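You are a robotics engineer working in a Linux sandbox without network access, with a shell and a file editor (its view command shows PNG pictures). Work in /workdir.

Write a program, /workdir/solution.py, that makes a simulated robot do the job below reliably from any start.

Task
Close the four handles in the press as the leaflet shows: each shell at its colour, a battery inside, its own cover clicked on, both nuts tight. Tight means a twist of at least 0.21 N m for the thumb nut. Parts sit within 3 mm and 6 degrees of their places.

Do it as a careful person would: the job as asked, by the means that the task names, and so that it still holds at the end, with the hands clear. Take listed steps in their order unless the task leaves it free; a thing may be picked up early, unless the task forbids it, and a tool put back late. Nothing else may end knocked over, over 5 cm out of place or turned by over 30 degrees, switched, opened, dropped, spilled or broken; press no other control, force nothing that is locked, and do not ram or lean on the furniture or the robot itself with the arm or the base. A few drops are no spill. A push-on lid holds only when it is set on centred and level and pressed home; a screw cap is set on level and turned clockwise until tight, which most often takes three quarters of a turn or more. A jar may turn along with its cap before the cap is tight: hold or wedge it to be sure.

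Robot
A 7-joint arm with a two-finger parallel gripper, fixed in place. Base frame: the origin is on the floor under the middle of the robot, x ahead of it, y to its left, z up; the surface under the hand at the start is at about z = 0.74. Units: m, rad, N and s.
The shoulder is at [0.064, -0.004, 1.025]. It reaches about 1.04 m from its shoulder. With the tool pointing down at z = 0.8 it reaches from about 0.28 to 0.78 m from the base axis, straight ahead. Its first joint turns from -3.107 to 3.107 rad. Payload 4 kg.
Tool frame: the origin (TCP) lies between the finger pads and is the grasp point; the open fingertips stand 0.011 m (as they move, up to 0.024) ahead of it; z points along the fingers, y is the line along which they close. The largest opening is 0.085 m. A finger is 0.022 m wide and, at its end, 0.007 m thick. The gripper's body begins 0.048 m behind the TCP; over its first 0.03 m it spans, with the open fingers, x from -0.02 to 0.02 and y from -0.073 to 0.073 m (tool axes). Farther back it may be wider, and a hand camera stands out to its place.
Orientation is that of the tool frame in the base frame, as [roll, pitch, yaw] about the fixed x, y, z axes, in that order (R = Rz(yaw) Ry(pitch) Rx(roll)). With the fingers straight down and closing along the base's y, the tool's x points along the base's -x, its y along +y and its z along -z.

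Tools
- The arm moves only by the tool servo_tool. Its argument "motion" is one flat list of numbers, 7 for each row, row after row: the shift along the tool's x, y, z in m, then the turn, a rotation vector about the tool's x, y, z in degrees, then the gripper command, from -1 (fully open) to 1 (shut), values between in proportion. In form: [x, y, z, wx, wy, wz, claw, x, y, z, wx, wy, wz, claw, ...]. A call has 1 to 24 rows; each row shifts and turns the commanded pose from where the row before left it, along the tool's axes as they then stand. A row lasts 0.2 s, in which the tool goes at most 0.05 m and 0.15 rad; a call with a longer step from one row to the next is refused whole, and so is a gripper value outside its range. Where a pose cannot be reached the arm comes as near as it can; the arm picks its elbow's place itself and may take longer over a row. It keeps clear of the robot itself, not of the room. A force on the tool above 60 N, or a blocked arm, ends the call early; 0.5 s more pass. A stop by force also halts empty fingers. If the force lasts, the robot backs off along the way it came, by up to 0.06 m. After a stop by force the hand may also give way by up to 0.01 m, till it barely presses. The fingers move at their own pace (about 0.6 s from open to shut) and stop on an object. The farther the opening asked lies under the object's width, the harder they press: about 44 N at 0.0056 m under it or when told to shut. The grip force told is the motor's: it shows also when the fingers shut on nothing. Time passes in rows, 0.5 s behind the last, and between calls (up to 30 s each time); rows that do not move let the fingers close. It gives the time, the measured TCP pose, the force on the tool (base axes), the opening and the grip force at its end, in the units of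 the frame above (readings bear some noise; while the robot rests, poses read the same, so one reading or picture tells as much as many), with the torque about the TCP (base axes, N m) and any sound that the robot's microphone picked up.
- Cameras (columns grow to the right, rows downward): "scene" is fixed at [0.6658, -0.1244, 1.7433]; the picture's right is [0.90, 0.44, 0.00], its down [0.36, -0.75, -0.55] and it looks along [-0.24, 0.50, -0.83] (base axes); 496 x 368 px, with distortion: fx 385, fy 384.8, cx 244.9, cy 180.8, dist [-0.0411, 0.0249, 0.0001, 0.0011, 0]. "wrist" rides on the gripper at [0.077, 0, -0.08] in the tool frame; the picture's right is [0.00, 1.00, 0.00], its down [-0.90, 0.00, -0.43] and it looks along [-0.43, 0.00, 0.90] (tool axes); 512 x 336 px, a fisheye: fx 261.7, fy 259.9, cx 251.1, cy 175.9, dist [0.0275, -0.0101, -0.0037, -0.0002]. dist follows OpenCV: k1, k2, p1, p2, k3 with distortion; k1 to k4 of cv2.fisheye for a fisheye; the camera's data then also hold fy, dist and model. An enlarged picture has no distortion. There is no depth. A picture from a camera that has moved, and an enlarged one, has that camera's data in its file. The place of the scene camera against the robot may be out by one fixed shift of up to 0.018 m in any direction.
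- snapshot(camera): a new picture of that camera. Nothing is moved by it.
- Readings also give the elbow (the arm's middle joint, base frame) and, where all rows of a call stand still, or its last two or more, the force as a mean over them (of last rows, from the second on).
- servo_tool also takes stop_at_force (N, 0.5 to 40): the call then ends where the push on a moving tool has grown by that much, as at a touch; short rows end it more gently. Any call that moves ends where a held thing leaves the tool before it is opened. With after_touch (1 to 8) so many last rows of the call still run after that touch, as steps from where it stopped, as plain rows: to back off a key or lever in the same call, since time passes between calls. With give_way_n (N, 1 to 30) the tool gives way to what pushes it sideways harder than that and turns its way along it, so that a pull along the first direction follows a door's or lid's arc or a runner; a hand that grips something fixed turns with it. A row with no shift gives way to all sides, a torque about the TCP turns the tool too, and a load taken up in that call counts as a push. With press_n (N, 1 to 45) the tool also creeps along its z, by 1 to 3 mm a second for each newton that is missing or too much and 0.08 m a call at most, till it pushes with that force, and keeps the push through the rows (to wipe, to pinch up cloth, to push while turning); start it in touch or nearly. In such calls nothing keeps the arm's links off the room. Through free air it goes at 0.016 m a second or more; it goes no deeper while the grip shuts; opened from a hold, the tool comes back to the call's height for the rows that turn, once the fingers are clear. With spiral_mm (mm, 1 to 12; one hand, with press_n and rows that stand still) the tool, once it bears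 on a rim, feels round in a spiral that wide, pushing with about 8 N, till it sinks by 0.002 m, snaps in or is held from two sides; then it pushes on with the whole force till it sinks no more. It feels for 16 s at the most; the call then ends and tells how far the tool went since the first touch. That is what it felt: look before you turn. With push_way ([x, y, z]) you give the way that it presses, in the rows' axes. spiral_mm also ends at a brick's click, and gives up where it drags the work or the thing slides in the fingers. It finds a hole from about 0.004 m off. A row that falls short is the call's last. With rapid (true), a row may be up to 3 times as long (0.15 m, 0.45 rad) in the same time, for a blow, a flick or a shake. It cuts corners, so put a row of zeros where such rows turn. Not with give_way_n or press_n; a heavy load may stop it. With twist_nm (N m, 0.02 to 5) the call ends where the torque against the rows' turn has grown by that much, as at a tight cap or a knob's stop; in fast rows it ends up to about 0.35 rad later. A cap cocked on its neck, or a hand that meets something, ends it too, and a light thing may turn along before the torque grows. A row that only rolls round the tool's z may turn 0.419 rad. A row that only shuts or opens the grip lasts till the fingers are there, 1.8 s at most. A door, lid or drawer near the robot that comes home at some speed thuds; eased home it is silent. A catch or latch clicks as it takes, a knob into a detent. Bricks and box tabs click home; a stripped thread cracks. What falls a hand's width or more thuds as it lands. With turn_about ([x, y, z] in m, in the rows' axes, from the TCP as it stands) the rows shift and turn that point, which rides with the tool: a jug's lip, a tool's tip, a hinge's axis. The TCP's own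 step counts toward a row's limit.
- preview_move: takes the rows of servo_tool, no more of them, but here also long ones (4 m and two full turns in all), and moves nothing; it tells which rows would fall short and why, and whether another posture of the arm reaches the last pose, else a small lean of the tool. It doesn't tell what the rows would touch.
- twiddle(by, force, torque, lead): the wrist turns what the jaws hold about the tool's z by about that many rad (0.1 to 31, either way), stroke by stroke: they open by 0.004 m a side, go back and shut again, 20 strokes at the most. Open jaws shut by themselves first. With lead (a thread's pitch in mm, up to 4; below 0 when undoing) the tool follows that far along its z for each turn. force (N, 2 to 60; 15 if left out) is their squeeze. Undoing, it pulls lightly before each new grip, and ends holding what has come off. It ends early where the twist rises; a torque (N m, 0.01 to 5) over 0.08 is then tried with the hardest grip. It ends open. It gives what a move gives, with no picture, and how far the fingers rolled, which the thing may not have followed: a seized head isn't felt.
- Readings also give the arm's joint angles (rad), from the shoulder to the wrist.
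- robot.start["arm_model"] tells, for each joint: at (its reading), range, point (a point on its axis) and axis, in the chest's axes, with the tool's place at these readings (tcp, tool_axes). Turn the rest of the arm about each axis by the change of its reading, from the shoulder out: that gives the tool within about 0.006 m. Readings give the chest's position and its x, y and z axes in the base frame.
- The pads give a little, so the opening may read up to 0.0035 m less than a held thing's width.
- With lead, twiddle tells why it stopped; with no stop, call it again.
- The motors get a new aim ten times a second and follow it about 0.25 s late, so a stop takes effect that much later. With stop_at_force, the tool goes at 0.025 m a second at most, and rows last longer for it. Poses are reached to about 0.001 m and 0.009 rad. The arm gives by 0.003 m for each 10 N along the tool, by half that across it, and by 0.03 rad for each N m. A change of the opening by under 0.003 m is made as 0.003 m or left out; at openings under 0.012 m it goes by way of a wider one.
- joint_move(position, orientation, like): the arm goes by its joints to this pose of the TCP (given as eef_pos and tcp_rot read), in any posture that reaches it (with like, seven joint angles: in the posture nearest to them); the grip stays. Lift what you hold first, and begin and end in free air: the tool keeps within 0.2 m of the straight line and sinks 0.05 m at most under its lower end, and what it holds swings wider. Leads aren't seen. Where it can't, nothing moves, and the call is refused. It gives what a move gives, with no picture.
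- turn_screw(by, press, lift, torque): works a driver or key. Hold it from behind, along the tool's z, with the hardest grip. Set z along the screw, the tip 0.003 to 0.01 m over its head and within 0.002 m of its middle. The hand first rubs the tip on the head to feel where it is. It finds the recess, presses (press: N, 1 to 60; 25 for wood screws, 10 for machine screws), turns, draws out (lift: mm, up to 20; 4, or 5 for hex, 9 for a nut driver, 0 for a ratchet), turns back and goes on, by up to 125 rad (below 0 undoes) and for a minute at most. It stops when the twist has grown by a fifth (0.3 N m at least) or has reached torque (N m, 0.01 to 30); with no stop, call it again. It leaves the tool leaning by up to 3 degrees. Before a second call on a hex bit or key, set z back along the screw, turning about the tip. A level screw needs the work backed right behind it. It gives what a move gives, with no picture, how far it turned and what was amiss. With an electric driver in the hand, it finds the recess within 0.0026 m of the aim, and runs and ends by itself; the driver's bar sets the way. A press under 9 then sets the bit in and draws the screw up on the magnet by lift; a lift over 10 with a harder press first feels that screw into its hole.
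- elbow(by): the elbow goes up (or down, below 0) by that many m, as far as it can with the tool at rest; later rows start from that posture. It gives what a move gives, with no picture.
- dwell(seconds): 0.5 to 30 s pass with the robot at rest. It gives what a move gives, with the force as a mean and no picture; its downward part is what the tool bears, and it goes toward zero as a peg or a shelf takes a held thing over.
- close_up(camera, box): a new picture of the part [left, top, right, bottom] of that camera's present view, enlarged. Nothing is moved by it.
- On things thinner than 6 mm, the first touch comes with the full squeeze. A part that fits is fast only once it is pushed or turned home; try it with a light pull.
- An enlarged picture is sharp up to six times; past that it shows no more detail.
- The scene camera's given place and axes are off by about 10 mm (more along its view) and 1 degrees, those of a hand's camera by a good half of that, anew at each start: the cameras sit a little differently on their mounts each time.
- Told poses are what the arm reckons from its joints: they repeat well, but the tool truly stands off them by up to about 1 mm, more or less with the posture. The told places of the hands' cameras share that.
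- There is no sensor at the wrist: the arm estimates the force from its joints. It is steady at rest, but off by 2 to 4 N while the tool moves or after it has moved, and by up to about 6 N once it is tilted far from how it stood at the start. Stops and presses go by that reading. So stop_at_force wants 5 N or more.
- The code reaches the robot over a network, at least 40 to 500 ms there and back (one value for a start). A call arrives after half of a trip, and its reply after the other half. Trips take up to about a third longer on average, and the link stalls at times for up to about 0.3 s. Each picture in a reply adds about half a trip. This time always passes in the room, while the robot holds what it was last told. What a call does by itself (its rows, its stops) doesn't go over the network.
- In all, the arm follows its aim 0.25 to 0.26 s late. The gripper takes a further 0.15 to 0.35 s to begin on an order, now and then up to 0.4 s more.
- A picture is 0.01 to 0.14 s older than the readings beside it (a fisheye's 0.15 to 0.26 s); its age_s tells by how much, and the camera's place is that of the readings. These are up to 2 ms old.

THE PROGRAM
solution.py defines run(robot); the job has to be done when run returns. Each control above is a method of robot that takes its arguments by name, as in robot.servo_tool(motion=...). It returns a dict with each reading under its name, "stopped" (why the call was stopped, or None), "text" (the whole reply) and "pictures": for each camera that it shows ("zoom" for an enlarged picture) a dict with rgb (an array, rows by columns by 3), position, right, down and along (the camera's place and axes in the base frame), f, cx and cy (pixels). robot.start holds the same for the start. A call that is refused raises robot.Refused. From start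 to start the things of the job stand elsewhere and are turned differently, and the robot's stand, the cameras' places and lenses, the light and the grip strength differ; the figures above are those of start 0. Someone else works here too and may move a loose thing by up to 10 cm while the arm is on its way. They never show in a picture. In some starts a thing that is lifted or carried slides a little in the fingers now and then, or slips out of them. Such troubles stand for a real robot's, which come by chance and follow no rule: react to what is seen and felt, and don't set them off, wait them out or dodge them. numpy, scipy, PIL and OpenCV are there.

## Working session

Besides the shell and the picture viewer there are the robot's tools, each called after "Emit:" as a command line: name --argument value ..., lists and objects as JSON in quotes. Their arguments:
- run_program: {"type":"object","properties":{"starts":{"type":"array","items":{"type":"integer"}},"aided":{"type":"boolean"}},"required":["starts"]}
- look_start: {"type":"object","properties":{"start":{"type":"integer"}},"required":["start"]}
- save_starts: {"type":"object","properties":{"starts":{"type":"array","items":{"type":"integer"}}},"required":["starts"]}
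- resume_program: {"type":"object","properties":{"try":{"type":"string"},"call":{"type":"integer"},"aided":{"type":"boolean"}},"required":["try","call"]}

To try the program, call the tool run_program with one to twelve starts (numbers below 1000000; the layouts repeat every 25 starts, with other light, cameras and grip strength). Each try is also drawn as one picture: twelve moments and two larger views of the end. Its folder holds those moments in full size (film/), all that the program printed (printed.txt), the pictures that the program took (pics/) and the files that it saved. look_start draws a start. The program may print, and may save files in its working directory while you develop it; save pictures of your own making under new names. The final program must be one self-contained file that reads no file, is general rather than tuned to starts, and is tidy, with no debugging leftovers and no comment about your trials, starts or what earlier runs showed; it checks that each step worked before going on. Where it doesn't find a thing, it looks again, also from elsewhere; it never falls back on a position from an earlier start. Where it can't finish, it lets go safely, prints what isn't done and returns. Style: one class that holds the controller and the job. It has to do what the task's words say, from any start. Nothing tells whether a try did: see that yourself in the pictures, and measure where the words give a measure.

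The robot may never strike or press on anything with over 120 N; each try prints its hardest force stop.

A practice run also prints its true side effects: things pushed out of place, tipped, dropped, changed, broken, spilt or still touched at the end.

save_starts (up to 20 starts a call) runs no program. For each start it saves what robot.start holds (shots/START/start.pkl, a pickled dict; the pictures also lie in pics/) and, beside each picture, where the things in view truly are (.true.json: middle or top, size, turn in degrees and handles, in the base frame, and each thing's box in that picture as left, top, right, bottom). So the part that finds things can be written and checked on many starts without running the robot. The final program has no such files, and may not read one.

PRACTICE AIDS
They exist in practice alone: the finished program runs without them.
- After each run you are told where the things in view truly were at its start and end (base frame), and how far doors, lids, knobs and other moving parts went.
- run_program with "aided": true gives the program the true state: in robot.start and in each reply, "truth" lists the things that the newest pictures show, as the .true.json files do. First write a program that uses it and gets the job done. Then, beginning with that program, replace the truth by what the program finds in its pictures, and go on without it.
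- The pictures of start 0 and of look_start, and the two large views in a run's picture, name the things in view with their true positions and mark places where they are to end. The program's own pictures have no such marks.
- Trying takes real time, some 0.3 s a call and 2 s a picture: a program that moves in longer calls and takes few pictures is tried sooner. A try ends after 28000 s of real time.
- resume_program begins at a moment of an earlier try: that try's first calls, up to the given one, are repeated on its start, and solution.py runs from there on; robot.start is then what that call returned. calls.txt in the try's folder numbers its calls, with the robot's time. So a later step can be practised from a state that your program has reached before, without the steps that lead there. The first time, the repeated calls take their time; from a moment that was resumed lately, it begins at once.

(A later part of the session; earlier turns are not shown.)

```bash
cd /workdir && tail -n +331 src/g_job.py; cat my/dev_log.py; cat my/build.sh
```

```text
                    best = Item(thing=thing, hold=hold, place=place, goal=goal, cost=cost)
        return best

    def free_spot(self, thing):
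        """Where and how to let the held thing go on the table, so that it can then be taken in a better hold."""
        kind, hold = thing.kind, Item(pose=inv(thing.in_hand), width=thing.hold.width)
        again = next(hold for hold in grasps(kind) if hold.height > 0)
        x, y, turn = np.meshgrid(np.arange(-260, 140, 20), np.arange(-500, 501, 20), np.arange(0, 360, 15))
        grid = self.press @ pose(x.ravel(), y.ravel(), -PLATE_HEIGHT, rz=turn.ravel())
        known = cv2.convexHull(np.float32(np.vstack(self.table)[:, :2]))
        ways = landings(kind, hold)
        for k in np.argsort(ways.costs)[:12]:
            held = ways.tools[k] @ thing.in_hand
            corners = body(kind, held)
            edge = pose(*corners[corners[:, 2] < corners[:, 2].min() + 1].mean(0))
            lying = raised(edge @ turning(held[:3, :3] @ ways.faces[k], [0, 0, 1]) @ inv(edge) @ held, -ways.drops[k])
            spots = grid @ pose(*-(lying @ middle(kind))[:2, 3])
            foot = np.vstack([moved(T, skin(kind)) for T in (held, lying)]) * [1, 1, 0] + [0, 0, 1]
            tools, later = spots @ ways.tools[k], spots @ pose(*lying[:2, 3], rz=heading(lying)) @ again.pose
            costs = (norm(spots[:, :2, 3] - thing.pose[:2, 3], axis=1) / 200 + norm(spots[:, :2, 3] - self.press[:2, 3], axis=1) / 300
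                     + twist_cost(self.arm, tools) + twist_cost(self.arm, later))
            order = np.argsort(costs)
            order = order[(workable(self.arm, tools) & workable(self.arm, raised(later, 25)))[order]]
            for margin, overhang in ((30, -25), (20, 0), (12, 0), (8, 10), (5, 20), (3, 30))[2 * (ways.topples[k] < 5):]:
                ground = height_map(self.press, self.obstacles(), margin)
                hand = height_map(self.press, self.obstacles(), min(margin, 12))
                for n in order[headroom(ground, spots[order], foot[::2]) > 0]:
                    if (all(cv2.pointPolygonTest(known, corner[:2].tolist(), True) > -overhang for corner in body(kind, spots[n] @ lying))
                            and hand_clears(hand, raised(tools[n], 3), hold, hold.width + LET_GO)
                            and hand_clears(hand, later[n], again, again.opening)):
                        return Item(tool=tools[n], lying=spots[n] @ lying, drop=ways.drops[k], gentle=ways.costs[k] < 3.5)
        return None

    # ------------------------------------------------------------ taking and putting

    def raise_elbow(self):
        """Brings the elbow back up if it has drifted to the side."""
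        if abs(self.state['joint angles'][2]) > 0.4:
            self.state = self.robot.elbow(by=0.3)
            self.servo(rest=1)
            self.settle()

    def look_closely(self, plan):
        """Looks at a thing from over its hold. Tells whether it still lies there."""
        thing = plan.thing
        self.opening = max(plan.hold.opening, 56)
        toward_hole = pose(HOLE_IN_SIGHT if thing.kind == 'bar' else 0)
        if self.travel(self.over(thing.pose @ plan.hold.pose @ toward_hole)):
            return False
        self.raise_elbow()
        view = self.look()
        self.observe(view)
        fit = follow(view, thing)
        if (thing.state != 'loose' or fit.share < 0.8 * KINDS[thing.kind].share
                or thing.kind == 'bar' and not colour_of(view, 'bar', fit.pose)):
            self.forget(thing)
            self.look_round(thing.pose)
            return False
        thing.pose = raised(fit.pose, max(self.press[2, 3] - PLATE_HEIGHT - fit.pose[2, 3], 0))
        return True

    def take(self, plan):
        """Grips and lifts a thing. Tells whether it is held."""
        thing, hold = plan.thing, plan.hold
        T = thing.pose @ hold.pose
        start = self.over(T)
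        if norm(vector(inv(self.aim) @ start)) > 12:
            self.travel(start)
        if abs(self.opening - hold.opening) > 8:
            self.set_fingers(hold.opening)
        self.opening = hold.opening
        self.tried.append(T)
        bite = body(thing.kind, thing.pose)[:, 2].max() - moved(T, hand_outline(hold.width))[:, 2].min()
        self.straight(backed(T, min(bite + 8, 45)), rest=1)
        self.straight(T, stop_at_force=12)
        if self.tool()[2, 3] < T[2, 3] + (5 if thing.tumbled else 3):
            self.set_fingers(0)
            got = as_gripped(thing.kind, hold, self.width())
            if got:
                x, _, z = (inv(T) @ self.tool())[:3, 3]
                thing.state, thing.hold, thing.in_hand, self.held = 'held', got, pose(-x, 0, -z) @ inv(got.pose), thing
                if not (thing.tumbled and self.straight(raised(T, 15), stop_at_force=20)):
                    self.straight(self.over(T, 35), shift=20)
                    return self.holding()
                self.held = None
            self.set_fingers(hold.opening)
        self.straight(backed(self.aim, 15))
        self.straight(start, rest=1)
        self.settle()
        self.lose_sight(thing, thing.pose)
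        return False

    def lose_sight(self, thing, near, misfit=False):
        """Notes that a thing has to be looked for. A misfit was found not to sit in its place."""
        self.forget(thing)
        self.lost = Item(kind=thing.kind, colour=thing.colour, pose=near, misfit=misfit)

    def holding(self):
        """Whether the thing is still in the fingers. If not, the hand gets clear."""
        if self.held and (abs(self.width() - self.held.hold.width) > 4 or 'left' in (self.state['stopped'] or '')):
            self.lose_sight(self.held, self.aim)
            self.held = None
            self.set_fingers(min(round(self.width()) + 10, FULLY_OPEN))
            self.straight(self.over(self.aim, 20))
        return self.held is not None

    def measure_in_hand(self, view):
        """Measures how the held thing sits in the fingers. Tells whether it was made out."""
        thing, pivot = self.held, self.held.hold.pose @ pose(z=fingertip(self.held.hold.width) - 6)
        shape, T = close_shape(thing.kind), view.tool @ thing.in_hand
        free = np.array({'bar': (0, 1, 0, 1, 0, 1), 'nut': (1, 1, 1, 1, 1, 0)}.get(thing.kind, (1,) * 6))
        spread = free * [3, 0.5, 2, 0.7, 3, 0.7]
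        fits = [fine_fit([view], shape, T, spread, reaches=(6, 4, 3), pivot=pivot)]
        if fits[0].share < 0.95:
            for wide in (1, 2.5):
                start = rough_fit([view], shape, T, wide * free * [6, 0.4, 4, 0, 8, 0.4], (6, 3, 1.5), 3000, pivot)
                fits.append(fine_fit([view], shape, start, spread, reaches=(6, 4, 3), pivot=pivot))
        fit = max(fits, key=lambda fit: fit.share)
        if fit.share > 0.55:
            thing.in_hand = inv(view.tool) @ fit.pose
        return fit.share > 0.55

    def press_shift(self, view):
        """How far the press seems shifted from this posture, as a pose to put before what is known of it."""
        near = [body(t.kind, view.tool @ t.in_hand if t.state == 'held' else t.pose, 1) for t in self.things]
        fit = fine_fit([without(view, near)], PRESS, self.press, [0.7, 0.7, 0.5, 0, 0, 0.15], reaches=(5, 3, 2.5))
        return fit.pose @ inv(self.press) if fit.share > 0.6 and apart(fit.pose, self.press) < 1.1 else np.eye(4)

    def look_at_place(self, kind, goal):
        around = moved(level(goal), lattice(-45, 45, -45, 45, 0, 0, 45))
        return self.look(np.vstack([around] + ([body(kind, self.tool() @ self.held.in_hand)] if self.held else [])
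                                   + [body(kind, goal)]))

    def release(self, T, gap=8):
        """Opens the fingers on the held thing, which is then at T, and lifts the hand clear."""
        thing, self.held = self.held, None
        thing.state, thing.pose, thing.tumbled, thing.blur = 'loose', T, False, np.inf
        self.set_fingers(thing.hold.width + gap)
        if abs(self.aim[2, 1]) > 0.2:
            self.straight(backed(self.aim, 45), shift=10)
        self.straight(self.over(self.aim, 45), rest=2, shift=25)
        self.settle()

    def set_aside(self, doubtful):
        """Sets the held thing down on the table, the right way up if that can be."""
        thing = self.held
        if thing.hold.hinge is None:
            self.measure_in_hand(self.look(body(thing.kind, self.tool() @ thing.in_hand)))
        spot = self.free_spot(thing) or Item(tool=thing.pose @ inv(thing.in_hand), lying=thing.pose, drop=0, gentle=False)
        self.travel(self.over(spot.tool, 30))
        if self.holding():
            self.straight(raised(spot.tool, 20), shift=CARRY_SHIFT)
            self.straight(raised(spot.tool, max(-4, -spot.drop - 2.5)), stop_at_force=7)
        if self.holding():
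            self.release(spot.lying, LET_GO)
            if doubtful or not spot.gentle or thing.hold.hinge is not None:
                self.lose_sight(thing, spot.lying)

    def insert(self, goal):
        """Brings the held thing into its place, feeling for the bottom. Tells whether it got there."""
        thing = self.held
        kind = thing.kind
        entry, slack = {'shell': (38, 2.5), 'battery': (18, 2.5), 'cover': (12, 4.5), 'bar': (25, 3), 'nut': (4, 2.5)}[kind]
        for nudge in (0,) if kind == 'bar' else (0, 0, 0.8, -0.8):
            self.travel(self.over(release_pose(kind, goal, inv(thing.in_hand)), entry + 8))
            if not self.holding():
                return False
            view = self.look_at_place(kind, goal)
            if not self.measure_in_hand(view):
                return False
            hold = Item(pose=inv(thing.in_hand), width=thing.hold.width)
            T = release_pose(kind, self.press_shift(view) @ goal @ pose(nudge), hold.pose)
            posts = height_map(self.press, press_bodies(self.press), 0)
            if not reachable(self.arm, T, 0.15) or not hand_clears(posts, raised(T, 1.5), hold, hold.width + 6):
                return False
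            start = self.aim
            self.straight(raised(T, entry), rest=2, shift=15)
            self.straight(raised(T, 0 if kind == 'battery' else -3), stop_at_force=7 if kind == 'nut' else 11)
            for _ in range(3):
                if kind == 'bar' and self.tool()[2, 3] > T[2, 3] + slack:
                    self.servo(rest=3, press_n=10, spiral_mm=4)
            if not self.holding():
                return False
            if self.tool()[2, 3] < T[2, 3] + slack and (kind != 'nut' or self.start_thread()):
                return True
            self.straight(raised(self.aim, start[2, 3] - self.aim[2, 3]), rest=1, shift=20)
            self.settle()
        return False

    def start_thread(self):
        """Turns the held nut onto its stud. Tells whether it then withstands a light pull."""
        self.servo(self.aim @ pose(rz=np.linspace(0, 100, 8)[1:]), rest=1, press_n=5)
        self.aim = seated = self.tool()
        self.servo([raised(seated, 4.5)], rest=2)
        caught = self.tool()[2, 3] < seated[2, 3] + 2.2
        if caught:
            self.servo([raised(seated, 1)], rest=1)
        return caught

    def inspect(self, kind, goal):
        """Where a thing that should be at the goal is seen, as the press is known. None if it isn't seen."""
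        view = self.look_at_place(kind, goal)
        shift, shape = self.press_shift(view), close_shape(kind)
        spread = np.array({'bar': (0, 1, 1.5, 0, 1, 0.5), 'nut': (0.15, 0.15, 1.5, 0, 0, 0)}.get(kind, (1.5, 1, 1.5, 1, 2, 1.5)))
        fits = [fine_fit([view], shape, shift @ goal, spread, reaches=(6, 4, 3))]
        for height, wide in ((0, np.array([3, 2, 0, 0, 0, 2])), (6, 5)):
            if max(fit.share for fit in fits) < (0.95 if kind in ('battery', 'nut') else 0.8):
                start = rough_fit([view], shape, raised(shift @ goal, height), wide * spread, (6, 3, 1.5), 4000)
                fits.append(fine_fit([view], shape, start, 2 * spread, reaches=(6, 4, 3)))
        fit = max(fits, key=lambda fit: fit.share)
        return inv(shift) @ fit.pose if fit.share > 0.55 else None

    def sits(self, thing, goal):
        """Whether the thing is seen to sit in its place. Notes where it is."""
        T = self.inspect(thing.kind, goal)
        if T is None:
            return False
        thing.pose = T
        play, height = {'battery': (5, 2.5), 'cover': (2.8, 4), 'bar': (2.8, 4)}.get(thing.kind, (2.8, 2.5))
        return apart(T, goal) < play and -8 < T[2, 3] - goal[2, 3] < height and slant(T) < 4

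    # ------------------------------------------------------------ the steps of the leaflet

    def touch(self, point):
        """Sets the shut fingertips down on a point."""
        T = pose(*point[:3, 3], rz=heading(self.press)) @ DOWN @ pose(z=-fingertip(0))
        self.set_fingers(0)
        self.straight(raised(T, 10))
        self.straight(raised(T, -2), stop_at_force=7)

    def rise(self, height):
        self.aim = self.tool()
        self.straight(raised(self.aim, height), rest=2, shift=25)
        self.settle()

    def centre(self, battery, goal):
        """Draws a battery to the middle of its pocket with the fingertips. Tells whether it lies there."""
        for _ in range(3):
            if apart(battery.pose, goal) > 1.6:
                self.touch(raised(battery.pose, 24))
                self.servo(rest=3, press_n=8)
                self.servo([pose(*1.1 * (goal - battery.pose)[:2, 3]) @ self.aim], rest=2, press_n=8)
                self.rise(45)
                self.set_fingers(48)
                if not self.sits(battery, goal):
                    return False
        return True

    def click(self, goal):
        """Presses a cover home with the fingertips. Tells whether it clicked."""
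        self.touch(goal @ pose(-8, 0, 6))
        for force in (18, 30, 45):
            if not self.snaps:
                self.servo(rest=8, press_n=force)
        self.rise(60)
        return self.snaps > 0

    def turn_nut(self):
        """Turns the nut between the fingers for a minute at most and lifts the hand. Tells whether it grew tight."""
        self.state = self.robot.twiddle(by=31, force=15, torque=NUT_TORQUE, lead=1.25)
        tight = 'torque' in (self.state['stopped'] or '')
        self.opening = 48
        self.rise(45)
        roll = np.degrees(self.state['joint angles'][6])
        self.servo(self.aim @ pose(rz=np.linspace(0, roll, 24)[1:]), rest=1)
        self.raise_elbow()
        return tight

    def tighten(self, nut, goal):
        """Screws a nut that stands on its stud down. Tells whether it is tight and seen to bear on the bar."""
        hold, tight = grasps('nut')[0], False
        tools = alike('nut', goal) @ hold.pose
        T = tools[twist_cost(self.arm, tools).argmin()]
        for _ in range(8):
            self.opening = hold.opening
            self.travel(self.over(T, 50))
            seen = self.inspect('nut', goal)
            if seen is None or apart(seen, goal) > 3:
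                return False
            nut.pose = seen
            if tight and seen[2, 3] < goal[2, 3] + 1.5:
                return True
            self.straight(raised(T, 30))
            self.straight(raised(T, max(nut.pose[2, 3] - goal[2, 3], 0) + 1), stop_at_force=12)
            tight = self.turn_nut()
        raise RuntimeError('a nut would not screw down')

    def finish(self, thing, place, goal):
        """Checks a thing that has been put in its place and makes it fast there."""
        if thing.kind == 'nut':
            done = self.tighten(thing, raised(goal, NUT_ON_BAR - NUT_ON_TIP))
        else:
            done = self.sits(thing, goal)
        if done and thing.kind == 'battery':
            done = self.centre(thing, goal)
        if done and thing.kind == 'cover':
            done = self.click(goal)
        if done and thing.kind == 'shell':
            place.nest.shell = goal @ pose(*np.clip((inv(goal) @ thing.pose)[:2, 3], -0.7, 0.7))
        if done:
            thing.state = 'placed'
        else:
            self.lose_sight(thing, goal, misfit=True)

    def fit_one(self, plan):
        """Takes one thing to its place, or to a spot from which it can be."""
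        thing = plan.thing
        if not thing.tumbled:
            if not self.look_closely(plan):
                return
            plan = self.plan(thing)
        if plan.cost == np.inf or not self.take(plan):
            return
        self.snaps = 0
        if plan.goal is not None and self.insert(plan.goal):
            if thing.kind == 'nut':
                thing.state, thing.pose, self.held = 'loose', plan.goal, None
                self.turn_nut()
            else:
                self.release(plan.goal)
            self.finish(thing, plan.place, plan.goal)
        elif self.held:
            self.set_aside(doubtful=plan.goal is not None)

    def recover(self):
        """Finds the thing that was lost. If it has fallen into its place, it stays there."""
        lost, self.lost = self.lost, None
        thing = self.hunt(lost)
        place = self.place_for(thing)
        if place and not lost.misfit:
            for goal in alike(thing.kind, place.pose):
                off = vector(inv(goal) @ thing.pose)
                if self.lost is None and thing.state == 'loose' and norm(off[:2]) < 5 and -12 < off[2] < 5 and norm(off[3:]) < 11:
                    self.snaps = 0
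                    self.set_fingers(56)
                    self.travel(self.over(min(alike(thing.kind, goal) @ grasps(thing.kind)[0].pose, key=lambda T: twist_cost(self.arm, T))))
                    self.finish(thing, place, goal)

    def missing(self, kind):
        return KINDS[kind].count - sum(thing.kind == kind and thing.state == 'placed' for thing in self.things)

    def fit_all(self, kind):
        for _ in range(6 * KINDS[kind].count + 14):
            if self.lost:
                self.recover()
            elif not self.missing(kind):
                return
            elif self.search(lambda: self.wanted(kind)):
                tumbled = [thing for thing in self.wanted(kind) if thing.tumbled]
                plan = min(map(self.plan, tumbled or self.wanted(kind)), key=lambda plan: plan.cost)
                if plan.cost == np.inf:
                    raise RuntimeError(f'no hold was found on a {kind}')
                self.fit_one(plan)
            else:
                done = [thing.colour for thing in self.things if thing.kind == kind]
                colour = {'battery': 'black', 'bar': 'red', 'nut': 'black'}.get(kind) or min(HUES, key=done.count)
                self.lost = Item(kind=kind, colour=colour, pose=self.press, misfit=False)
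        if self.missing(kind):
            raise RuntimeError(f'a {kind} could not be put in its place')

    def run(self):
        try:
            self.survey()
            for kind in KINDS:
                self.fit_all(kind)
            for nut in [thing for thing in self.things if thing.kind == 'nut' and thing.state == 'placed']:
                if not self.tighten(nut, level(nut.pose)):
                    nut.state = 'loose'
                    raise RuntimeError('a nut was not seen to bear on the bar')
            print('Done: four handles are closed and clamped, and both nuts are tight.')
        except (RuntimeError, self.robot.Refused) as trouble:
            print(f'Stopped, as {trouble}. Not done:', ', '.join(f'{self.missing(kind)} x {kind}' for kind in KINDS if self.missing(kind)))
            if self.held:
                self.set_aside(doubtful=False)
        if self.press is not None:
            self.opening = FULLY_OPEN
            self.travel(self.viewpoint(self.press @ pose(-120), 300))


def run(robot):
    HandlePressJob(robot).run()


# ================= development logging (never part of the final program)
import time as _time, traceback as _tb, pickle as _pk
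np.set_printoptions(precision=1, suppress=True, linewidth=200)
_log = open('log.txt', 'w')
_S = Item(n=0, t=0, depth=0, job=None, truth=None, cpu=0)
def L(*a):
    print(f'{_S.n:4d} {_S.t:6.1f} ' + '  ' * _S.depth + ' '.join(str(x) for x in a), file=_log, flush=True)
def _rel(T):
    j = _S.job
    if T is None: return None
    if j is None or j.press is None: return vector(T)
    P = inv(j.press) @ T
    if P[2, 2] < 0: P = P @ DOWN
    h = heading(P)
    return np.r_[P[:3, 3], vector(pose(rz=-h) @ P)[3:5], h]
def _s(x):
    if isinstance(x, np.ndarray) and x.shape == (4, 4): return str(_rel(x))
    if isinstance(x, Item):
        if hasattr(x, 'lens'): return 'view'
        if hasattr(x, 'kind'): return f'<{x.colour} {x.kind} {getattr(x, "state", "lost")}{" tumbled" * getattr(x, "tumbled", 0)} {_rel(x.pose)}>'
        if hasattr(x, 'thing'): return f'plan({_s(x.thing)} hold={vector(x.hold.pose @ DOWN)} {"rough" if x.hold.hinge is not None else x.hold.height} w={x.hold.width} open={x.hold.opening} goal={x.goal is not None} cost={x.cost:.1f})'
        if hasattr(x, 'cost'): return 'noplan'
    if isinstance(x, float): return f'{x:.2f}'
    return str(x)[:120]
_D = Item(thing=None, at=None, rnd=None)
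def _drop(f, k):
    j = _S.job
    if _D.rnd is None: _D.rnd = np.random.default_rng(int(j.robot.start['pictures']['scene']['rgb'].astype(int).sum()) if 'scene' in j.robot.start['pictures'] else 1)
    if j.held is None: _D.thing = None
    elif j.held is not _D.thing:
        _D.thing = j.held; p = DROP_P[j.held.kind] * (0.2 if j.held.tumbled else 1)
        _D.at = _S.t + _D.rnd.uniform(0.8, 6.5) if _D.rnd.random() < p else None
    if j.held is None or _D.at is None or len(k) > 1: return f(**k)
    rows = np.reshape(k['motion'], (-1, 7)).copy(); r = max(int((_D.at - _S.t) / 0.2), 0)
    if r >= len(rows) or not rows[r:, :3].any(): return f(**k)
    _D.at = None; rows = rows[:r + 3]; rows[r:, 6] = 1 - 2 * min(j.held.hold.width + 14, 85) / 85
    f(motion=rows.ravel().tolist()); o = dict(f(motion=[0, 0, 0, 0, 0, 0, rows[-1, 6]] * 3)); o['stopped'] = 'FORCED DROP: it left the tool'
    return o
def _true(kind, colour, T):
    tr = [x for x in (_S.truth or []) if kind in x['name'].replace('cover rest', '') and (colour in ('black', 'red') or colour in x['name'])]
    return min(tr, key=lambda x: norm(np.array(x['centre']) * 1e3 - T[:3, 3])) if tr else None
def _sketch(v, kind, T, size=260):
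    r = {'nut': 45, 'battery': 55, 'bar': 170}.get(kind, 75)
    uv = project(v, moved(pose(*T[:3, 3]), block(-r, r, -r, r, 0, 0))); c = (uv.min(0) + uv.max(0)) / 2; h = np.ptp(uv, axis=0).max() / 2
    M = np.array([[size / 2 / h, 0, size / 2 - c[0] * size / 2 / h], [0, size / 2 / h, size / 2 - c[1] * size / 2 / h]])
    im = cv2.warpAffine(np.ascontiguousarray(v.lens['rgb'][:, :, ::-1]), M, (size, size), flags=cv2.INTER_CUBIC)
    for P, look in SKETCHES[kind]:
        pc = creases(P, 8); eye = (inv(T) @ v.pose)[:3, 3]
        l, r_ = (pc[:, k] @ eye > np.sum(pc[:, 0] * pc[:, k], 1) + 1e-6 for k in (2, 3))
        for p in pc[l != r_]:
            cv2.polylines(im, [np.int32((project(v, moved(T, p[:2])) @ M[:, :2].T + M[:, 2]) * 16)], False, {'own': (0, 0, 255), 'plain': (255, 255, 0)}.get(look, (255, 0, 255)), 1, cv2.LINE_AA, 4)
    return im
def _examined(self, lost, near, close, o):
    mid = o.pose @ middle(lost.kind); t = _true(lost.kind, lost.colour, mid)
    L('EXAMINE', 'close' if close else 'wide', lost.colour, lost.kind, f'score={o.score:.2f}', moved(inv(self.press), mid[:3, 3])[0], f'tilt={np.degrees(np.arccos(o.pose[2, 2].clip(-1, 1))):.0f}',
      *([] if not t else ['TRUE err', mid[:3, 3] - np.array(t['centre']) * 1e3, 'tilt', t.get('tilt', 0)]))
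    if close: cv2.imwrite(f'x_{_S.n:03d}.jpg', np.hstack([_sketch(v, lost.kind, o.pose) for v in o.views]))
    _pk.dump(dict(lost=lost, near=near, close=close, pose=o.pose, score=o.score, truth=_S.truth, views=[Item(lens=v.lens, tool=v.tool) for v in o.views],
                  job={k: v for k, v in vars(self).items() if k not in ('robot', 'state', 'survey')}), open(f'x_{_S.n:03d}.pkl', 'wb'))
class _Proxy:
    def __init__(s, r): s.r = r; s.start = r.start; s.Refused = r.Refused
    def __getattr__(s, name):
        f = getattr(s.r, name)
        def g(**k):
            try: o = _drop(f, k) if name == 'servo_tool' and 'DROP_P' in globals() else f(**k)
            except Exception as e:
                _S.n += 1; L('REFUSED', name, str(e)[:300]); raise
            _S.n += 1; _S.t = o.get('time', _S.t)
            if o.get('truth'): _S.truth = o['truth']
            kk = {a: b for a, b in k.items() if a not in ('motion', 'position', 'orientation', 'like', 'camera')}
            if 'eef_pos' in o:
                T = pose(*1000 * np.array(o['eef_pos']) + _S.job.bias); T[:3, :3] = Rotation.from_euler('xyz', o['tcp_rot']).as_matrix()
                L('.', name[:5], len(k.get('motion', [])) // 7 or '', kk or '', _rel(T), f"w={1000*o['grip_width']:.1f} F={np.array(o['contact_force'])} q3={o['joint angles'][2]:.2f} q7={o['joint angles'][6]:.2f}",
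                  *[f'{a}={o[a]}' for a in o if o[a] is not None and a not in ('time','eef_pos','tcp_rot','contact_force','moment','grip_width','grip_force','joint angles','elbow','chest position','chest axes','text','pictures','truth',"joints allow a turn about the tool's z of",'mean force','stops so far')])
            else: L('.', name, kk or '')
            return o
        return g
def _wrap(name):
    f = getattr(HandlePressJob, name)
    def g(self, *a, **k):
        quiet = name in ('plan', 'holding', 'press_shift', 'free_spot', 'measure_in_hand', 'inspect', 'take_note', 'forget', 'observe', 'examine')
        if not quiet: L('>', name, *map(_s, a))
        _S.depth += 1; t = _time.process_time()
        before = self.held.in_hand if name == 'measure_in_hand' else None
        try: o = f(self, *a, **k)
        finally: _S.depth -= 1
        t = f'({_time.process_time() - t:.1f}s)'
        if name == 'holding':
            if not o: L('! NOT HOLDING')
        elif name == 'press_shift': L('press_shift', vector(inv(self.press) @ o @ self.press))
        elif name == 'measure_in_hand':
            L('in_hand', o, 'change', vector(inv(before) @ self.held.in_hand), 'vs plan', vector(self.held.hold.pose @ self.held.in_hand), _last[0], t)
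            _draw(a[0], [(KINDS[self.held.kind].shape, a[0].tool @ self.held.in_hand)], 'hand')
        elif name == 'inspect':
            L('inspect', a[0], None if o is None else vector(inv(a[1]) @ o), _last[0], t)
            if o is not None: _draw(_last[1], [(KINDS[a[0]].shape, o)], 'seat')
        elif name == 'examine': _examined(self, a[0], a[1], k['close'], o)
        elif name == 'free_spot': L('free_spot', None if o is None else (_rel(o.tool), 'lying', _rel(o.lying), 'up', round(o.lying[2, 2], 2), 'drop', round(o.drop), o.gentle), t)
        elif name in ('take_note', 'forget'): L(name, _s(a[0]))
        elif name == 'observe': L('observe', t, {k: len(self.loose(k)) for k in KINDS})
        else: L('<', name, _s(o), t)
        return o
    setattr(HandlePressJob, name, g)
_last = [None, None]
_ff = fine_fit
def fine_fit(views, *a, **k):
    o = _ff(views, *a, **k); _last[0] = f'share={o.share:.2f} shown={o.shown:.2f}'; _last[1] = views[0]
    return o
def _draw(v, items, tag):
    im = np.ascontiguousarray(v.lens['rgb'][:, :, ::-1]).copy()
    for shape, T in items:
        for P, c in shape:
            cv2.polylines(im, [np.int32(project(v, moved(T, outline(v, P, T, 3))) * 16)], True, (0, 0, 255), 1, cv2.LINE_AA, 4)
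    cv2.imwrite(f'o_{_S.n:03d}_{tag}.jpg', im)
for _n in DEV_WRAP if 'DEV_WRAP' in globals() else ('survey hunt examine recover finish start_thread plan free_spot take holding measure_in_hand press_shift release set_aside insert inspect sits click centre tighten fit_one observe take_note forget swing').split():
    if hasattr(HandlePressJob, _n): _wrap(_n)
def _dump(job, name): _pk.dump({k: v for k, v in vars(job).items() if k not in ('robot', 'state', 'survey')}, open(name, 'wb'))
def _saver(name):
    f = getattr(HandlePressJob, name)
    def g(self, *a, **k):
        _dump(self, f's_{_S.n:03d}.pkl'); return f(self, *a, **k)
    setattr(HandlePressJob, name, g)
_saver('fit_all'); _saver('fit_one'); _saver('recover')
def run(robot):
    if 'RESUME' in globals():
        import base64, zlib
        job = HandlePressJob.__new__(HandlePressJob); job.robot, job.state = _Proxy(robot), robot.start
        vars(job).update(_pk.loads(zlib.decompress(base64.b64decode(RESUME)))); _S.job = job; _S.n = RESUME_N
        st = dict(robot.start); st['pictures'] = {'wrist': vars(job).pop('_lens')}; job.robot.start = st
        if RESUME_END: job.aim = job.tool(); job.opening = job.width()
        job.survey = lambda: None
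    else:
        job = HandlePressJob(_Proxy(robot)); _S.job = job
    try: TEST(job) if 'TEST' in globals() else job.run()
    except Exception:
        L(_tb.format_exc()); print(_tb.format_exc()[-600:])
    finally:
        L('press', None if job.press is None else vector(job.press), 'mount', vector(job.mount), 'bias', job.bias)
        for t in job.things: L(_s(t))
        _dump(job, 'job.pkl')
#!/bin/sh
cd /workdir; if [ "$1" = final ]; then cat src/*.py > solution.py; else cat src/*.py my/dev_log.py > solution.py; fi; python3 -B -c "import ast;ast.parse(open('solution.py').read())"; wc -l solution.py
```

```bash
cd /workdir && cat my/ev my/lg; my/lg 018_start79 160 192 | cut -c1-260
```

```text
#!/bin/sh
# ev run [from to]: the events round drops
awk -v a=${2:-0} -v b=${3:-9999} '$1>=a && $1<=b' /workdir/runs/$1/log.txt | grep -e "${G:-left \|EXAMINE close\|> take\|free_spot\|< insert False\|< take False\|< sits False\|< click False\|< centre False\|< tighten False\|thread False\|rose above\|REFUSED\|Traceback\|noplan}" | sed 's/  */ /g; s/\[ /[/g; s/ \. servo.*stopped=/ /; s/> take plan(//; s/ loose//; s/^ *\([0-9]*\) [0-9.]* /\1 /' | cut -c1-${W:-170}
#!/bin/sh
# lg run from to [grep pattern]
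awk -v a=$2 -v b=$3 '$1>=a && $1<=b' /workdir/runs/$1/log.txt | grep -v '< plan\|snapshot\|close_up\|> take\|< take plan\|release\|home_in\|> sits\|< fit_one' | grep -e "${4:-.}" | sed 's/stopped=stopped in row [0-9]*: the force on the tool changed.*/TOUCH/; s/  */ /g' | cut -c1-${W:-190}
 160 508.5 . servo 14 [ 92.4 237.2 131.2 0. -17. 97.2] w=85.3 F=[0.6 0.5 0.9] q3=1.50 q7=-1.53
 161 508.5 EXAMINE close blue shell score=1.55 [ 87.6 274.6 3.1] tilt=1 TRUE err [ 0. -2.2 2.2] tilt 0
 161 508.5 take_note <blue shell loose tumbled [ 87.4 274.4 -10.4 0.3 -1.3 -135.8]>
 161 508.5 observe (8.2s) {'shell': 2, 'battery': 4, 'cover': 4, 'bar': 1, 'nut': 2}
 161 508.5 < hunt <blue shell loose tumbled [ 87.4 274.4 -10.4 0.3 -1.3 -135.8]> (17.7s)
 161 508.5 < recover None (17.7s)
 161 508.5 > fit_one plan(<blue shell loose tumbled [ 87.4 274.4 -10.4 0.3 -1.3 -135.8]> hold=[ -7. -0. 32. 12.6 -0. 179.6] 9 w=44 open=64 goal=False cost=9.0)
 162 524.4 . servo 11 [ 92.7 279.7 81.4 -0.3 -6.7 44.1] w=85.3 F=[0.1 0.7 1.3] q3=1.62 q7=-2.56
 163 526.3 . servo 3 [ 92.8 279.6 81.5 -0.3 -6.7 44.1] w=63.9 F=[0.1 0.7 1.3] q3=1.62 q7=-2.56
 164 527.9 . servo 4 [ 93.1 279.7 49.1 -0.3 -6.7 44.2] w=63.9 F=[-1.6 0.1 1.6] q3=1.61 q7=-2.53
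 165 529.9 . servo 3 {'stop_at_force': 12} [ 93.2 279.3 20.8 -0.3 -6.6 44.1] w=63.9 F=[-0.2 -1.1 0.5] q3=1.60 q7=-2.51
 166 531.9 . servo 3 [ 93.2 279. 21.6 -0.3 -6.7 44.1] w=43.2 F=[-0.1 -1.1 0.6] q3=1.60 q7=-2.51
 167 533.4 . servo 2 {'stop_at_force': 20} [ 93.1 279.3 36.3 -0.3 -6.7 44.1] w=43.2 F=[-1.4 -0.9 0.2] q3=1.60 q7=-2.52
 168 534.9 . servo 3 [ 93.4 279.1 56.7 -0.3 -6.7 44.1] w=43.2 F=[-1.1 0.7 -0.6] q3=1.60 q7=-2.54
 168 534.9 < take True (0.2s)
 168 534.9 > set_aside
 169 534.9 in_hand True change [-0.5 0.1 -4.1 -0.1 0.4 0.2] vs plan [-0.8 0.1 -4.3 -0.1 0.4 0.2] share=0.96 shown=0.80 (0.9s)
 169 534.9 free_spot (array([ 76.7, 245.5, 22.7, -0.1, -7.6, 119.9]), 'lying', array([ 80. , 240. , -13.6, 0. , 0. , -60. ]), 'up', np.float64(1.0), 'drop', 0, np.True_) (0.6s)
 170 540.6 . servo 14 [ 77.1 245.4 53.2 -0. -7.2 119.5] w=43.2 F=[-0.4 1.8 1.7] q3=1.58 q7=-1.21
 171 542.2 . servo 3 [ 76.4 245.6 42.7 -0. -7.3 119.5] w=43.2 F=[-1.1 1.9 1.8] q3=1.57 q7=-1.20
 172 544.1 . servo 3 {'stop_at_force': 7} [ 77.1 245.7 21.4 -0.2 -7. 119.5] w=43.2 F=[0.6 0.1 3.7] q3=1.57 q7=-1.19
 173 546.1 . servo 3 [ 77.1 245.6 19.7 0. -7.5 119.6] w=58.5 F=[-0.2 1. 1. ] q3=1.56 q7=-1.19
 174 548.2 . servo 6 [ 76.7 245.6 65. 0. -7.5 119.6] w=58.5 F=[-0.7 0. 0.2] q3=1.56 q7=-1.23
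 174 548.2 < set_aside None (1.6s)
 174 548.2 > fit_one plan(<blue shell loose [ 80. 240. -13.6 0. 0. -60. ]> hold=[-10. 0. 40.7 -0. 0. 0. ] 19 w=44 open=64 goal=True cost=4.6)
 175 552.8 . servo 24 [ 75.2 247.2 77.8 2.9 0.5 14.6] w=64.3 F=[-0.8 -0.1 0. ] q3=1.59 q7=-3.06 out of reach, approached as far as the arm can=row 15 (row 15: joint 7 at its end (1 is at the
 176 554.2 . servo 3 [ 74.5 246.3 77.5 3. 0.5 13.7] w=64.3 F=[-1. 0.3 0.3] q3=1.57 q7=-3.07
 177 555.7 . elbow {'by': 0.3} [ 74.5 246.3 77.6 2.9 0.5 13.7] w=64.3 F=[-1.3 0. 0.2] q3=1.54 q7=-3.07 out of reach, approached as far as the arm can=row 1
 178 556.9 . servo 1 [ 74.5 246.3 77.5 2.9 0.5 13.7] w=64.3 F=[-1.3 0. 0.2] q3=1.54 q7=-3.07
 179 556.9 observe (7.5s) {'shell': 2, 'battery': 4, 'cover': 4, 'bar': 1, 'nut': 2}
 180 566.7 . servo 13 [ 73.1 245.6 77.8 3.3 -0. 12.9] w=64.3 F=[-0.9 -0.4 0.8] q3=1.50 q7=-3.05 out of reach, approached as far as the arm can=row 2 (row 2: joint 7 at its end (1 is at the s
 181 567.9 . servo 12 [ 69.9 247.5 76.8 2.9 -0.2 11.5] w=64.3 F=[-0.7 -0.7 0.3] q3=1.51 q7=-3.06 out of reach, approached as far as the arm can=row 2 (row 2: joint 7 at its end (1 is at the 
 182 569.5 . servo 2 {'stop_at_force': 12} [ 70. 248.2 60.5 2.9 -0.2 11.5] w=64.3 F=[-1.8 -1.1 1.3] q3=1.50 q7=-3.05
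 183 570.8 . servo 2 [ 69.9 247. 75.8 2.9 -0.2 11.5] w=64.3 F=[-1.1 0. -0.3] q3=1.50 q7=-3.06
 184 572.1 . servo 4 [ 69.2 247.2 92.2 2.9 -0.3 12.2] w=64.3 F=[-0.7 -0.3 0.9] q3=1.64 q7=-3.06 out of reach, approached as far as the arm can=row 2 (row 2: joint 7 at its end (1 is at the s
 184 572.1 forget <blue shell gone [ 80.9 239.7 -13.1 0. 0. -60.4]>
 184 572.1 < take False (0.1s)
 184 572.1 > recover
 184 572.1 > hunt <blue shell lost [ 80.9 239.7 -13.1 0. 0. -60.4]>
 185 573.7 . servo 11 [ 68.9 247. 93.7 3. -0.4 11.5] w=85.3 F=[-0.5 0. 1. ] q3=1.60 q7=-3.06 out of reach, approached as far as the arm can=row 1 (row 1: joint 7 at its end (1 is at the shou
 187 576.4 . servo 10 [ 23.3 219.2 113.8 4.3 -23.3 17.6] w=85.3 F=[-0.9 0.2 1.9] q3=1.68 q7=-2.36 out of reach, approached as far as the arm can=row 5 (row 5: the arm would meet the robot's 
 189 580.7 . servo 14 [ 82.5 224.7 173.1 0.3 -9.9 95.2] w=85.3 F=[-1.7 -0.2 0.8] q3=1.50 q7=-1.64
 190 580.7 EXAMINE wide blue shell score=1.44 [ 80.3 240.3 1.2] tilt=1 TRUE err [-0.8 -1.6 0.4] tilt 0
 191 590.4 . servo 22 [ 70.2 243. 150.4 -1.1 -3.8 12.3] w=85.3 F=[ 0.4 -0.1 1.6] q3=1.71 q7=-3.07 out of reach, approached as far as the arm can=row 13 (row 13: joint 7 at its end (1 is at t
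```

```bash
cd /workdir && for s in 75 76 77 78 79 80 81 82 83 84 85 86; do echo "== $s"; grep -o '^ *[0-9]* .*q3=[-0-9.]*' runs/018_start$s/log.txt | sed 's/^ *\([0-9]*\) .*q3=/\1 /' | awk '{a=$2<0?-$2:$2; if (a>0.6 && p<=0.6) printf "up@%s(%s) ", $1, $2; if (a<=0.6 && p>0.6) printf "down@%s ", $1; p=a} END {print ""}'; grep -c 'out of reach' runs/018_start$s/log.txt; done; W=330 my/lg 018_start79 140 160 'servo\|elbow\|joint'
```

```text
== 75
up@180(0.73) down@182 up@186(0.62) down@187 up@252(0.67) down@254 up@279(0.64) down@281 up@285(0.71) down@287 up@312(0.62) down@314 up@318(0.72) down@320 up@345(0.66) down@347 up@351(0.70) down@353 up@378(0.70) down@380 up@384(0.74) down@386 up@411(0.65) down@413 up@417(0.69) down@419 up@444(0.69) down@446 up@450(0.71) down@452 up@477(0.65) down@479 up@483(0.71) down@485 up@498(0.72) down@500 up@504(0.84) 
1
== 76
up@37(0.71) down@38 up@85(-0.68) down@86 up@103(0.67) down@105 up@109(0.64) down@112 up@115(0.62) down@119 up@121(0.62) down@124 up@172(0.81) down@173 up@260(0.64) down@263 up@267(0.61) down@270 up@274(0.91) 
4
== 77
up@43(0.69) down@44 up@71(-0.81) down@73 up@81(0.62) down@83 up@86(0.61) down@89 up@122(-0.79) down@124 up@153(1.00) down@154 up@309(0.71) down@310 up@406(0.86) down@409 up@411(0.72) down@420 up@436(0.85) down@443 up@459(0.72) down@461 up@465(0.64) down@469 up@473(0.67) down@491 up@507(0.78) down@509 up@520(0.72) down@529 up@534(0.96) down@536 up@566(0.77) down@568 up@573(0.79) down@575 
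14
== 78
up@42(-0.76) down@44 up@59(0.98) down@60 up@124(0.68) down@125 up@249(0.79) down@256 up@269(0.85) down@276 up@285(0.66) down@290 up@294(0.92) down@296 up@298(0.61) down@314 up@318(1.04) down@320 up@334(0.98) down@342 up@356(0.75) down@358 up@366(-0.94) down@369 up@395(-0.79) down@397 up@399(0.77) down@404 up@410(0.64) down@442 up@444(0.99) down@451 up@453(1.03) down@460 up@462(1.05) down@465 up@478(0.70) down@479 up@486(0.73) down@502 up@506(0.62) down@510 up@514(0.64) down@516 up@522(0.61) down@533 up@535(0.96) down@542 up@544(0.98) down@551 up@553(0.98) down@560 up@562(1.03) down@568 up@573(1.00) down@579 up@581(0.61) down@582 up@584(0.98) 
29
== 79
up@48(-0.65) down@57 up@79(-1.07) down@82 up@92(-0.69) down@94 up@104(0.61) down@112 up@114(0.70) down@128 up@132(1.46) 
120
== 80
up@141(0.74) down@147 up@152(0.62) down@154 up@158(0.84) down@162 up@177(0.76) down@178 up@235(0.64) down@237 up@241(0.77) down@245 up@247(0.95) 
5
== 81
up@72(0.89) down@81 up@87(0.95) down@94 up@177(-0.70) down@179 up@181(-1.86) down@187 up@195(-0.98) down@200 up@219(-0.93) down@224 up@230(0.66) down@232 up@243(-0.87) down@248 up@254(0.77) down@256 up@325(0.75) down@327 up@331(0.98) 
4
== 82
up@47(-0.73) down@49 up@86(-1.12) down@88 up@97(-0.68) down@100 up@106(1.72) down@201 up@206(1.49) down@260 up@262(0.65) 
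137
== 83
up@49(0.70) down@53 up@55(0.79) down@66 up@68(0.62) down@79 up@187(0.86) down@191 up@193(0.87) down@200 up@205(-1.09) down@215 up@217(-1.14) down@268 up@273(-0.72) down@279 up@483(0.80) down@485 up@508(0.93) down@510 up@514(0.89) down@516 up@518(0.61) 
13
== 84
up@85(0.62) down@86 up@156(-1.52) down@167 up@169(-0.68) down@171 up@173(1.94) down@238 up@245(0.87) down@252 up@260(0.89) down@415 up@417(0.62) down@429 up@431(1.62) down@564 up@566(1.58) down@672 up@676(-0.91) down@678 
146
== 85
up@49(0.68) down@50 up@163(-0.69) down@165 up@169(-0.90) down@172 up@192(-0.73) down@194 up@203(-0.62) down@204 up@206(-0.61) down@209 up@331(-0.71) down@349 
6
== 86
up@47(-0.66) down@49 up@279(0.66) down@281 up@286(0.67) down@293 up@323(0.69) down@325 up@330(0.69) down@332 
2
 140 458.9 . servo 1 [ 96.4 278.7 78.1 -0.1 -8.1 30.8] w=63.9 F=[-1.2 0.6 1. ] q3=1.32 q7=-2.77
 142 468.8 . servo 4 [ 96.3 281.1 43.9 -0.1 -8. 31.2] w=63.9 F=[-0.1 0.1 0.9] q3=1.31 q7=-2.74
 143 470.7 . servo 3 {'stop_at_force': 12} [ 96. 281.6 17.8 -0.1 -8. 31.2] w=63.9 F=[-0.2 -0.8 1.1] q3=1.30 q7=-2.73
 144 473.1 . servo 3 [ 96.2 281.2 18.5 -0.1 -8. 31.2] w=43.5 F=[-0.2 -0.8 1.3] q3=1.30 q7=-2.73
 145 474.8 . servo 4 [ 96.6 280.6 54. -0.2 -8. 31.2] w=43.5 F=[-1.3 -1. -1. ] q3=1.31 q7=-2.75
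 147 479.4 . servo 15 [ 89.3 267.5 52.4 0.1 -6. 63.9] w=58.5 F=[-1.4 -0.1 0.7] q3=1.25 q7=-2.18 stopped=FORCED DROP: it left the tool
 148 481.3 . servo 3 [ 89.3 267.5 52.5 0.1 -6. 63.9] w=68.3 F=[-1.4 -0.1 0.8] q3=1.25 q7=-2.18
 149 482.8 . servo 3 [ 89.1 268.2 72.2 0.1 -6. 63.9] w=68.3 F=[-1. -0.4 0.5] q3=1.25 q7=-2.20
 150 485.5 . servo 18 [ 76.8 278.5 115. -4. -6.1 17.5] w=85.3 F=[-0.9 -0.2 0.8] q3=1.68 q7=-3.06 out of reach, approached as far as the arm can=row 8 (row 8: joint 7 at its end (1 is at the shoulder); short by 0.007 m and 0.122 rad)
 152 488.0 . servo 9 [ 41.6 253.5 122.5 -0.7 -21.8 21.2] w=85.3 F=[-1.2 0.6 1.3] q3=1.74 q7=-2.50 out of reach, approached as far as the arm can=row 4 (row 4: the arm would meet the robot's body; short by 0.02 m and 0.14 rad)
 154 492.3 . servo 14 [ 93.9 231.7 170.5 -0.1 -16.9 97. ] w=85.3 F=[-0.2 0. 1.4] q3=1.48 q7=-1.61
 156 501.6 . servo 22 [ 74. 271.3 147. -1.6 -6.4 15.3] w=85.3 F=[-0.8 0.6 0.8] q3=1.67 q7=-3.06 out of reach, approached as far as the arm can=row 12 (row 12: joint 7 at its end (1 is at the shoulder); short by 0.002 m and 0.052 rad)
 158 504.2 . servo 9 [ 43. 253.6 125.8 1.3 -23.1 20.6] w=85.3 F=[-1.8 0.1 2.4] q3=1.72 q7=-2.48 out of reach, approached as far as the arm can=row 4 (row 4: the arm would meet the robot's body; short by 0.014 m and 0.105 rad)
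 160 508.5 . servo 14 [ 92.4 237.2 131.2 0. -17. 97.2] w=85.3 F=[0.6 0.5 0.9] q3=1.50 q7=-1.53
```

```bash
cd /workdir && W=330 my/lg 018_start79 102 141 'servo\|elbow\|joint' | sed 's/F=\[[^]]*\]//; s/out of reach, approached as far as the arm can//'; grep -h elbow runs/018_start7[5-9]/log.txt runs/018_start8*/log.txt -B1 | grep -o 'q3=[-0-9.]* q7=[-0-9.]*.*\|^--' | tr '\n' ' ' | sed 's/--/\n/g; s/out of reach, approached as far as the arm can/OOR/g' | cut -c1-120 | awk 'NR%3==0' | head -50
```

```text
 102 340.2 . servo 15 [ 26.2 302.6 174.8 0.1 -1.9 -37.6] w=85.3  q3=-0.34 q7=-1.29
 104 344.9 . servo 14 [-75.4 248.7 134.7 -0.1 -45. 32.5] w=85.3  q3=0.61 q7=-0.86
 106 350.2 . servo 14 [ 16.3 317.6 174.8 -0.2 -2.1 102.6] w=85.3  q3=-0.93 q7=1.03
 108 361.9 . servo 22 [ 22.8 327.8 144.2 -0. -10. -38. ] w=85.3  q3=-0.63 q7=-1.49
 110 366.8 . servo 14 [-40. 264.6 107.2 -0.3 -44.9 32.3] w=85.3  q3=-0.69 q7=-2.09
 112 371.8 . servo 14 [ 44.1 293.3 144. -0.2 -10.1 101.9] w=85.3  q3=0.51 q7=-1.67
 114 388.7 . servo 10 [ 33.8 304.1 80.3 0.3 0. 57.4] w=85.3  q3=0.70 q7=-2.50
 115 390.6 . servo 3 [ 33.8 304.1 80.5 0.3 0. 57.5] w=70.4  q3=0.70 q7=-2.50
 116 392.1 . servo 3 [ 33.8 303.7 65. 0.3 0. 57.5] w=70.4  q3=0.70 q7=-2.49
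 117 394.8 . servo 3 {'stop_at_force': 12} [ 33.4 303.8 19.4 0.3 0. 57.5] w=70.4  q3=0.66 q7=-2.48
 118 396.8 . servo 3 [ 33.5 303.7 20.2 0.3 0. 57.5] w=43.5  q3=0.66 q7=-2.48
 119 398.2 . servo 2 {'stop_at_force': 20} [ 33.1 303.8 35. 0.2 -0.1 57.5] w=43.5  q3=0.67 q7=-2.48
 120 399.7 . servo 3 [ 33.4 303.4 54.9 0.3 0. 57.4] w=43.5  q3=0.67 q7=-2.49
 121 403.5 . servo 15 [ 31. 301.4 59.6 -18. -30.1 33.6] w=43.5  q3=0.76 q7=-2.98 =row 7 (row 7: the arm would meet the robot's body; short by 0.0 m and 0.052 rad)
 122 404.8 . servo 8 [ 31.3 302.2 59.2 -18. -30.3 33.6] w=43.5  q3=0.76 q7=-2.98 =row 2 (row 2: the arm would meet the robot's body; short by 0.001 m and 0.105 rad)
 123 406.6 . servo 3 {'stop_at_force': 7} [ 20.3 291.6 42. -18. -30.3 33.6] w=43.5  q3=0.73 q7=-2.95
 124 408.5 . servo 3 [ 20.2 291.8 42.4 -18.5 -30.5 33.9] w=58.5  q3=0.74 q7=-2.95
 125 411.0 . servo 8 [ 62.6 331.9 109.5 -18.4 -30.4 33.9] w=58.1  q3=0.85 q7=-3.04
 126 412.5 . servo 13 [ 58.7 327.1 117.4 -12.2 -29.6 24.2] w=85.3  q3=0.96 q7=-3.06 =row 3 (row 3: the arm would meet the robot's body; short by 0.008 m and 0.14 rad)
 128 416.0 . servo 7 [-68.7 242.1 133.9 -0. -44.6 31.4] w=85.3  q3=-0.35 q7=-2.56
 130 420.4 . servo 14 [ 24.8 309.7 173.6 0.1 -1.8 101.5] w=85.3  q3=0.53 q7=-1.82
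 132 430.2 . servo 22 [ 44.3 307.2 152.3 -7.6 -3.6 25.1] w=85.3  q3=1.46 q7=-3.06 =row 11 (row 11: joint 7 at its end (1 is at the shoulder); short by 0.001 m and 0.052 rad)
 134 432.6 . servo 9 [ 31. 285.2 136.7 -4.7 -16.6 26.1] w=85.3  q3=1.52 q7=-2.63 =row 3 (row 3: the arm would meet the robot's body; short by 0.009 m and 0.07 rad)
 136 436.8 . servo 13 [ 94. 240.6 134. 0.2 -17. 97.5] w=85.3  q3=1.17 q7=-1.57
 138 454.1 . servo 13 [ 96.3 278.6 77.9 -0.1 -8.1 30.7] w=63.9  q3=1.32 q7=-2.77
 139 457.8 . elbow {'by': 0.3} [ 96.4 278.7 78.1 -0.1 -8.1 30.8] w=63.9  q3=1.32 q7=-2.77 =row 1
 140 458.9 . servo 1 [ 96.4 278.7 78.1 -0.1 -8.1 30.8] w=63.9  q3=1.32 q7=-2.77
 q3=-0.68 q7=1.08 q3=-0.23 q7=1.26 OOR=row 1 
 q3=0.69 q7=-1.80 q3=0.40 q7=-1.99 OOR=row 1 
 q3=1.00 q7=-0.59 q3=0.26 q7=-1.13 OOR=row 1 
 q3=1.10 q7=0.45 q3=0.41 q7=0.15 OOR=row 1 
 q3=0.98 q7=-2.26 q3=0.23 q7=-2.58 OOR=row 1 
 q3=0.73 q7=0.62 q3=0.27 q7=0.43 OOR=row 1 
 q3=-0.65 q7=-0.12 q3=-0.36 q7=-0.02 OOR=row 1 
 q3=0.69 q7=-0.19 q3=0.38 q7=-0.33 OOR=row 1 
 q3=0.70 q7=-2.65 q3=0.20 q7=-2.98 OOR=row 1 
 q3=0.88 q7=-0.05 q3=0.17 q7=-0.31 OOR=row 1 
 q3=0.71 q7=0.03 q3=0.46 q7=-0.07 OOR=row 1 
 q3=-0.65 q7=1.94 q3=-0.63 q7=1.95 OOR=row 1 
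 q3=1.64 q7=-3.06 OOR=row 13 (row 13: joint 7 at its end (1 is at the shoulder); short by 0.003 m and 0.122 rad) q3=1.59
 q3=1.67 q7=-3.07 OOR=row 13 (row 13: joint 7 at its end (1 is at the shoulder); short by 0.003 m and 0.122 rad) q3=1.67
 q3=1.55 q7=-3.06 OOR=row 13 (row 13: joint 7 at its end (1 is at the shoulder); short by 0.003 m and 0.122 rad) q3=1.51
 q3=1.46 q7=-3.07 OOR=row 13 (row 13: joint 7 at its end (1 is at the shoulder); short by 0.003 m and 0.122 rad) q3=1.41
 q3=0.60 q7=-0.08 q3=0.12 q7=-0.43 OOR=row 1 
 q3=0.57 q7=0.35 q3=0.47 q7=0.28 OOR=row 1 
 q3=0.59 q7=0.78 q3=0.26 q7=0.56 OOR=row 1 
 q3=-0.56 q7=-0.91 q3=-0.55 q7=-0.91 OOR=row 1 
 q3=1.65 q7=-3.07 q3=1.59 q7=-3.07 OOR=row 1 
 q3=1.47 q7=-3.06 q3=1.47 q7=-3.06 OOR=row 1 
 q3=1.55 q7=-3.07 OOR=row 12 (row 12: joint 7 at its end (1 is at the shoulder); short by 0.002 m and 0.087 rad) q3=1.55
 q3=1.81 q7=-3.06 OOR=row 12 (row 12: joint 7 at its end (1 is at the shoulder); short by 0.001 m and 0.07 rad) q3=1.77 
 q3=1.59 q7=-3.06 OOR=row 12 (row 12: joint 7 at its end (1 is at the shoulder); short by 0.002 m and 0.07 rad) q3=1.59 
 q3=-0.59 q7=1.57 q3=-0.38 q7=1.61 OOR=row 1 
 q3=-0.58 q7=2.51 q3=-0.56 q7=2.52 OOR=row 1 
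 q3=2.60 q7=-1.10 OOR=row 2 (row 2: the arm would meet the robot's body; short by 0.033 m and 0.07 rad) q3=2.61 q7=-1.09
 q3=1.02 q7=-2.93 q3=0.81 q7=-3.06 OOR=row 1 
 q3=2.04 q7=-2.71 q3=2.04 q7=-2.71 OOR=row 1 
 q3=-0.48 q7=0.30 q3=-0.02 q7=0.66 OOR=row 1 
 q3=-0.77 q7=0.09 q3=-0.23 q7=0.47 OOR=row 1 
 q3=0.41 q7=-0.12 q3=0.27 q7=-0.22 OOR=row 1 
```

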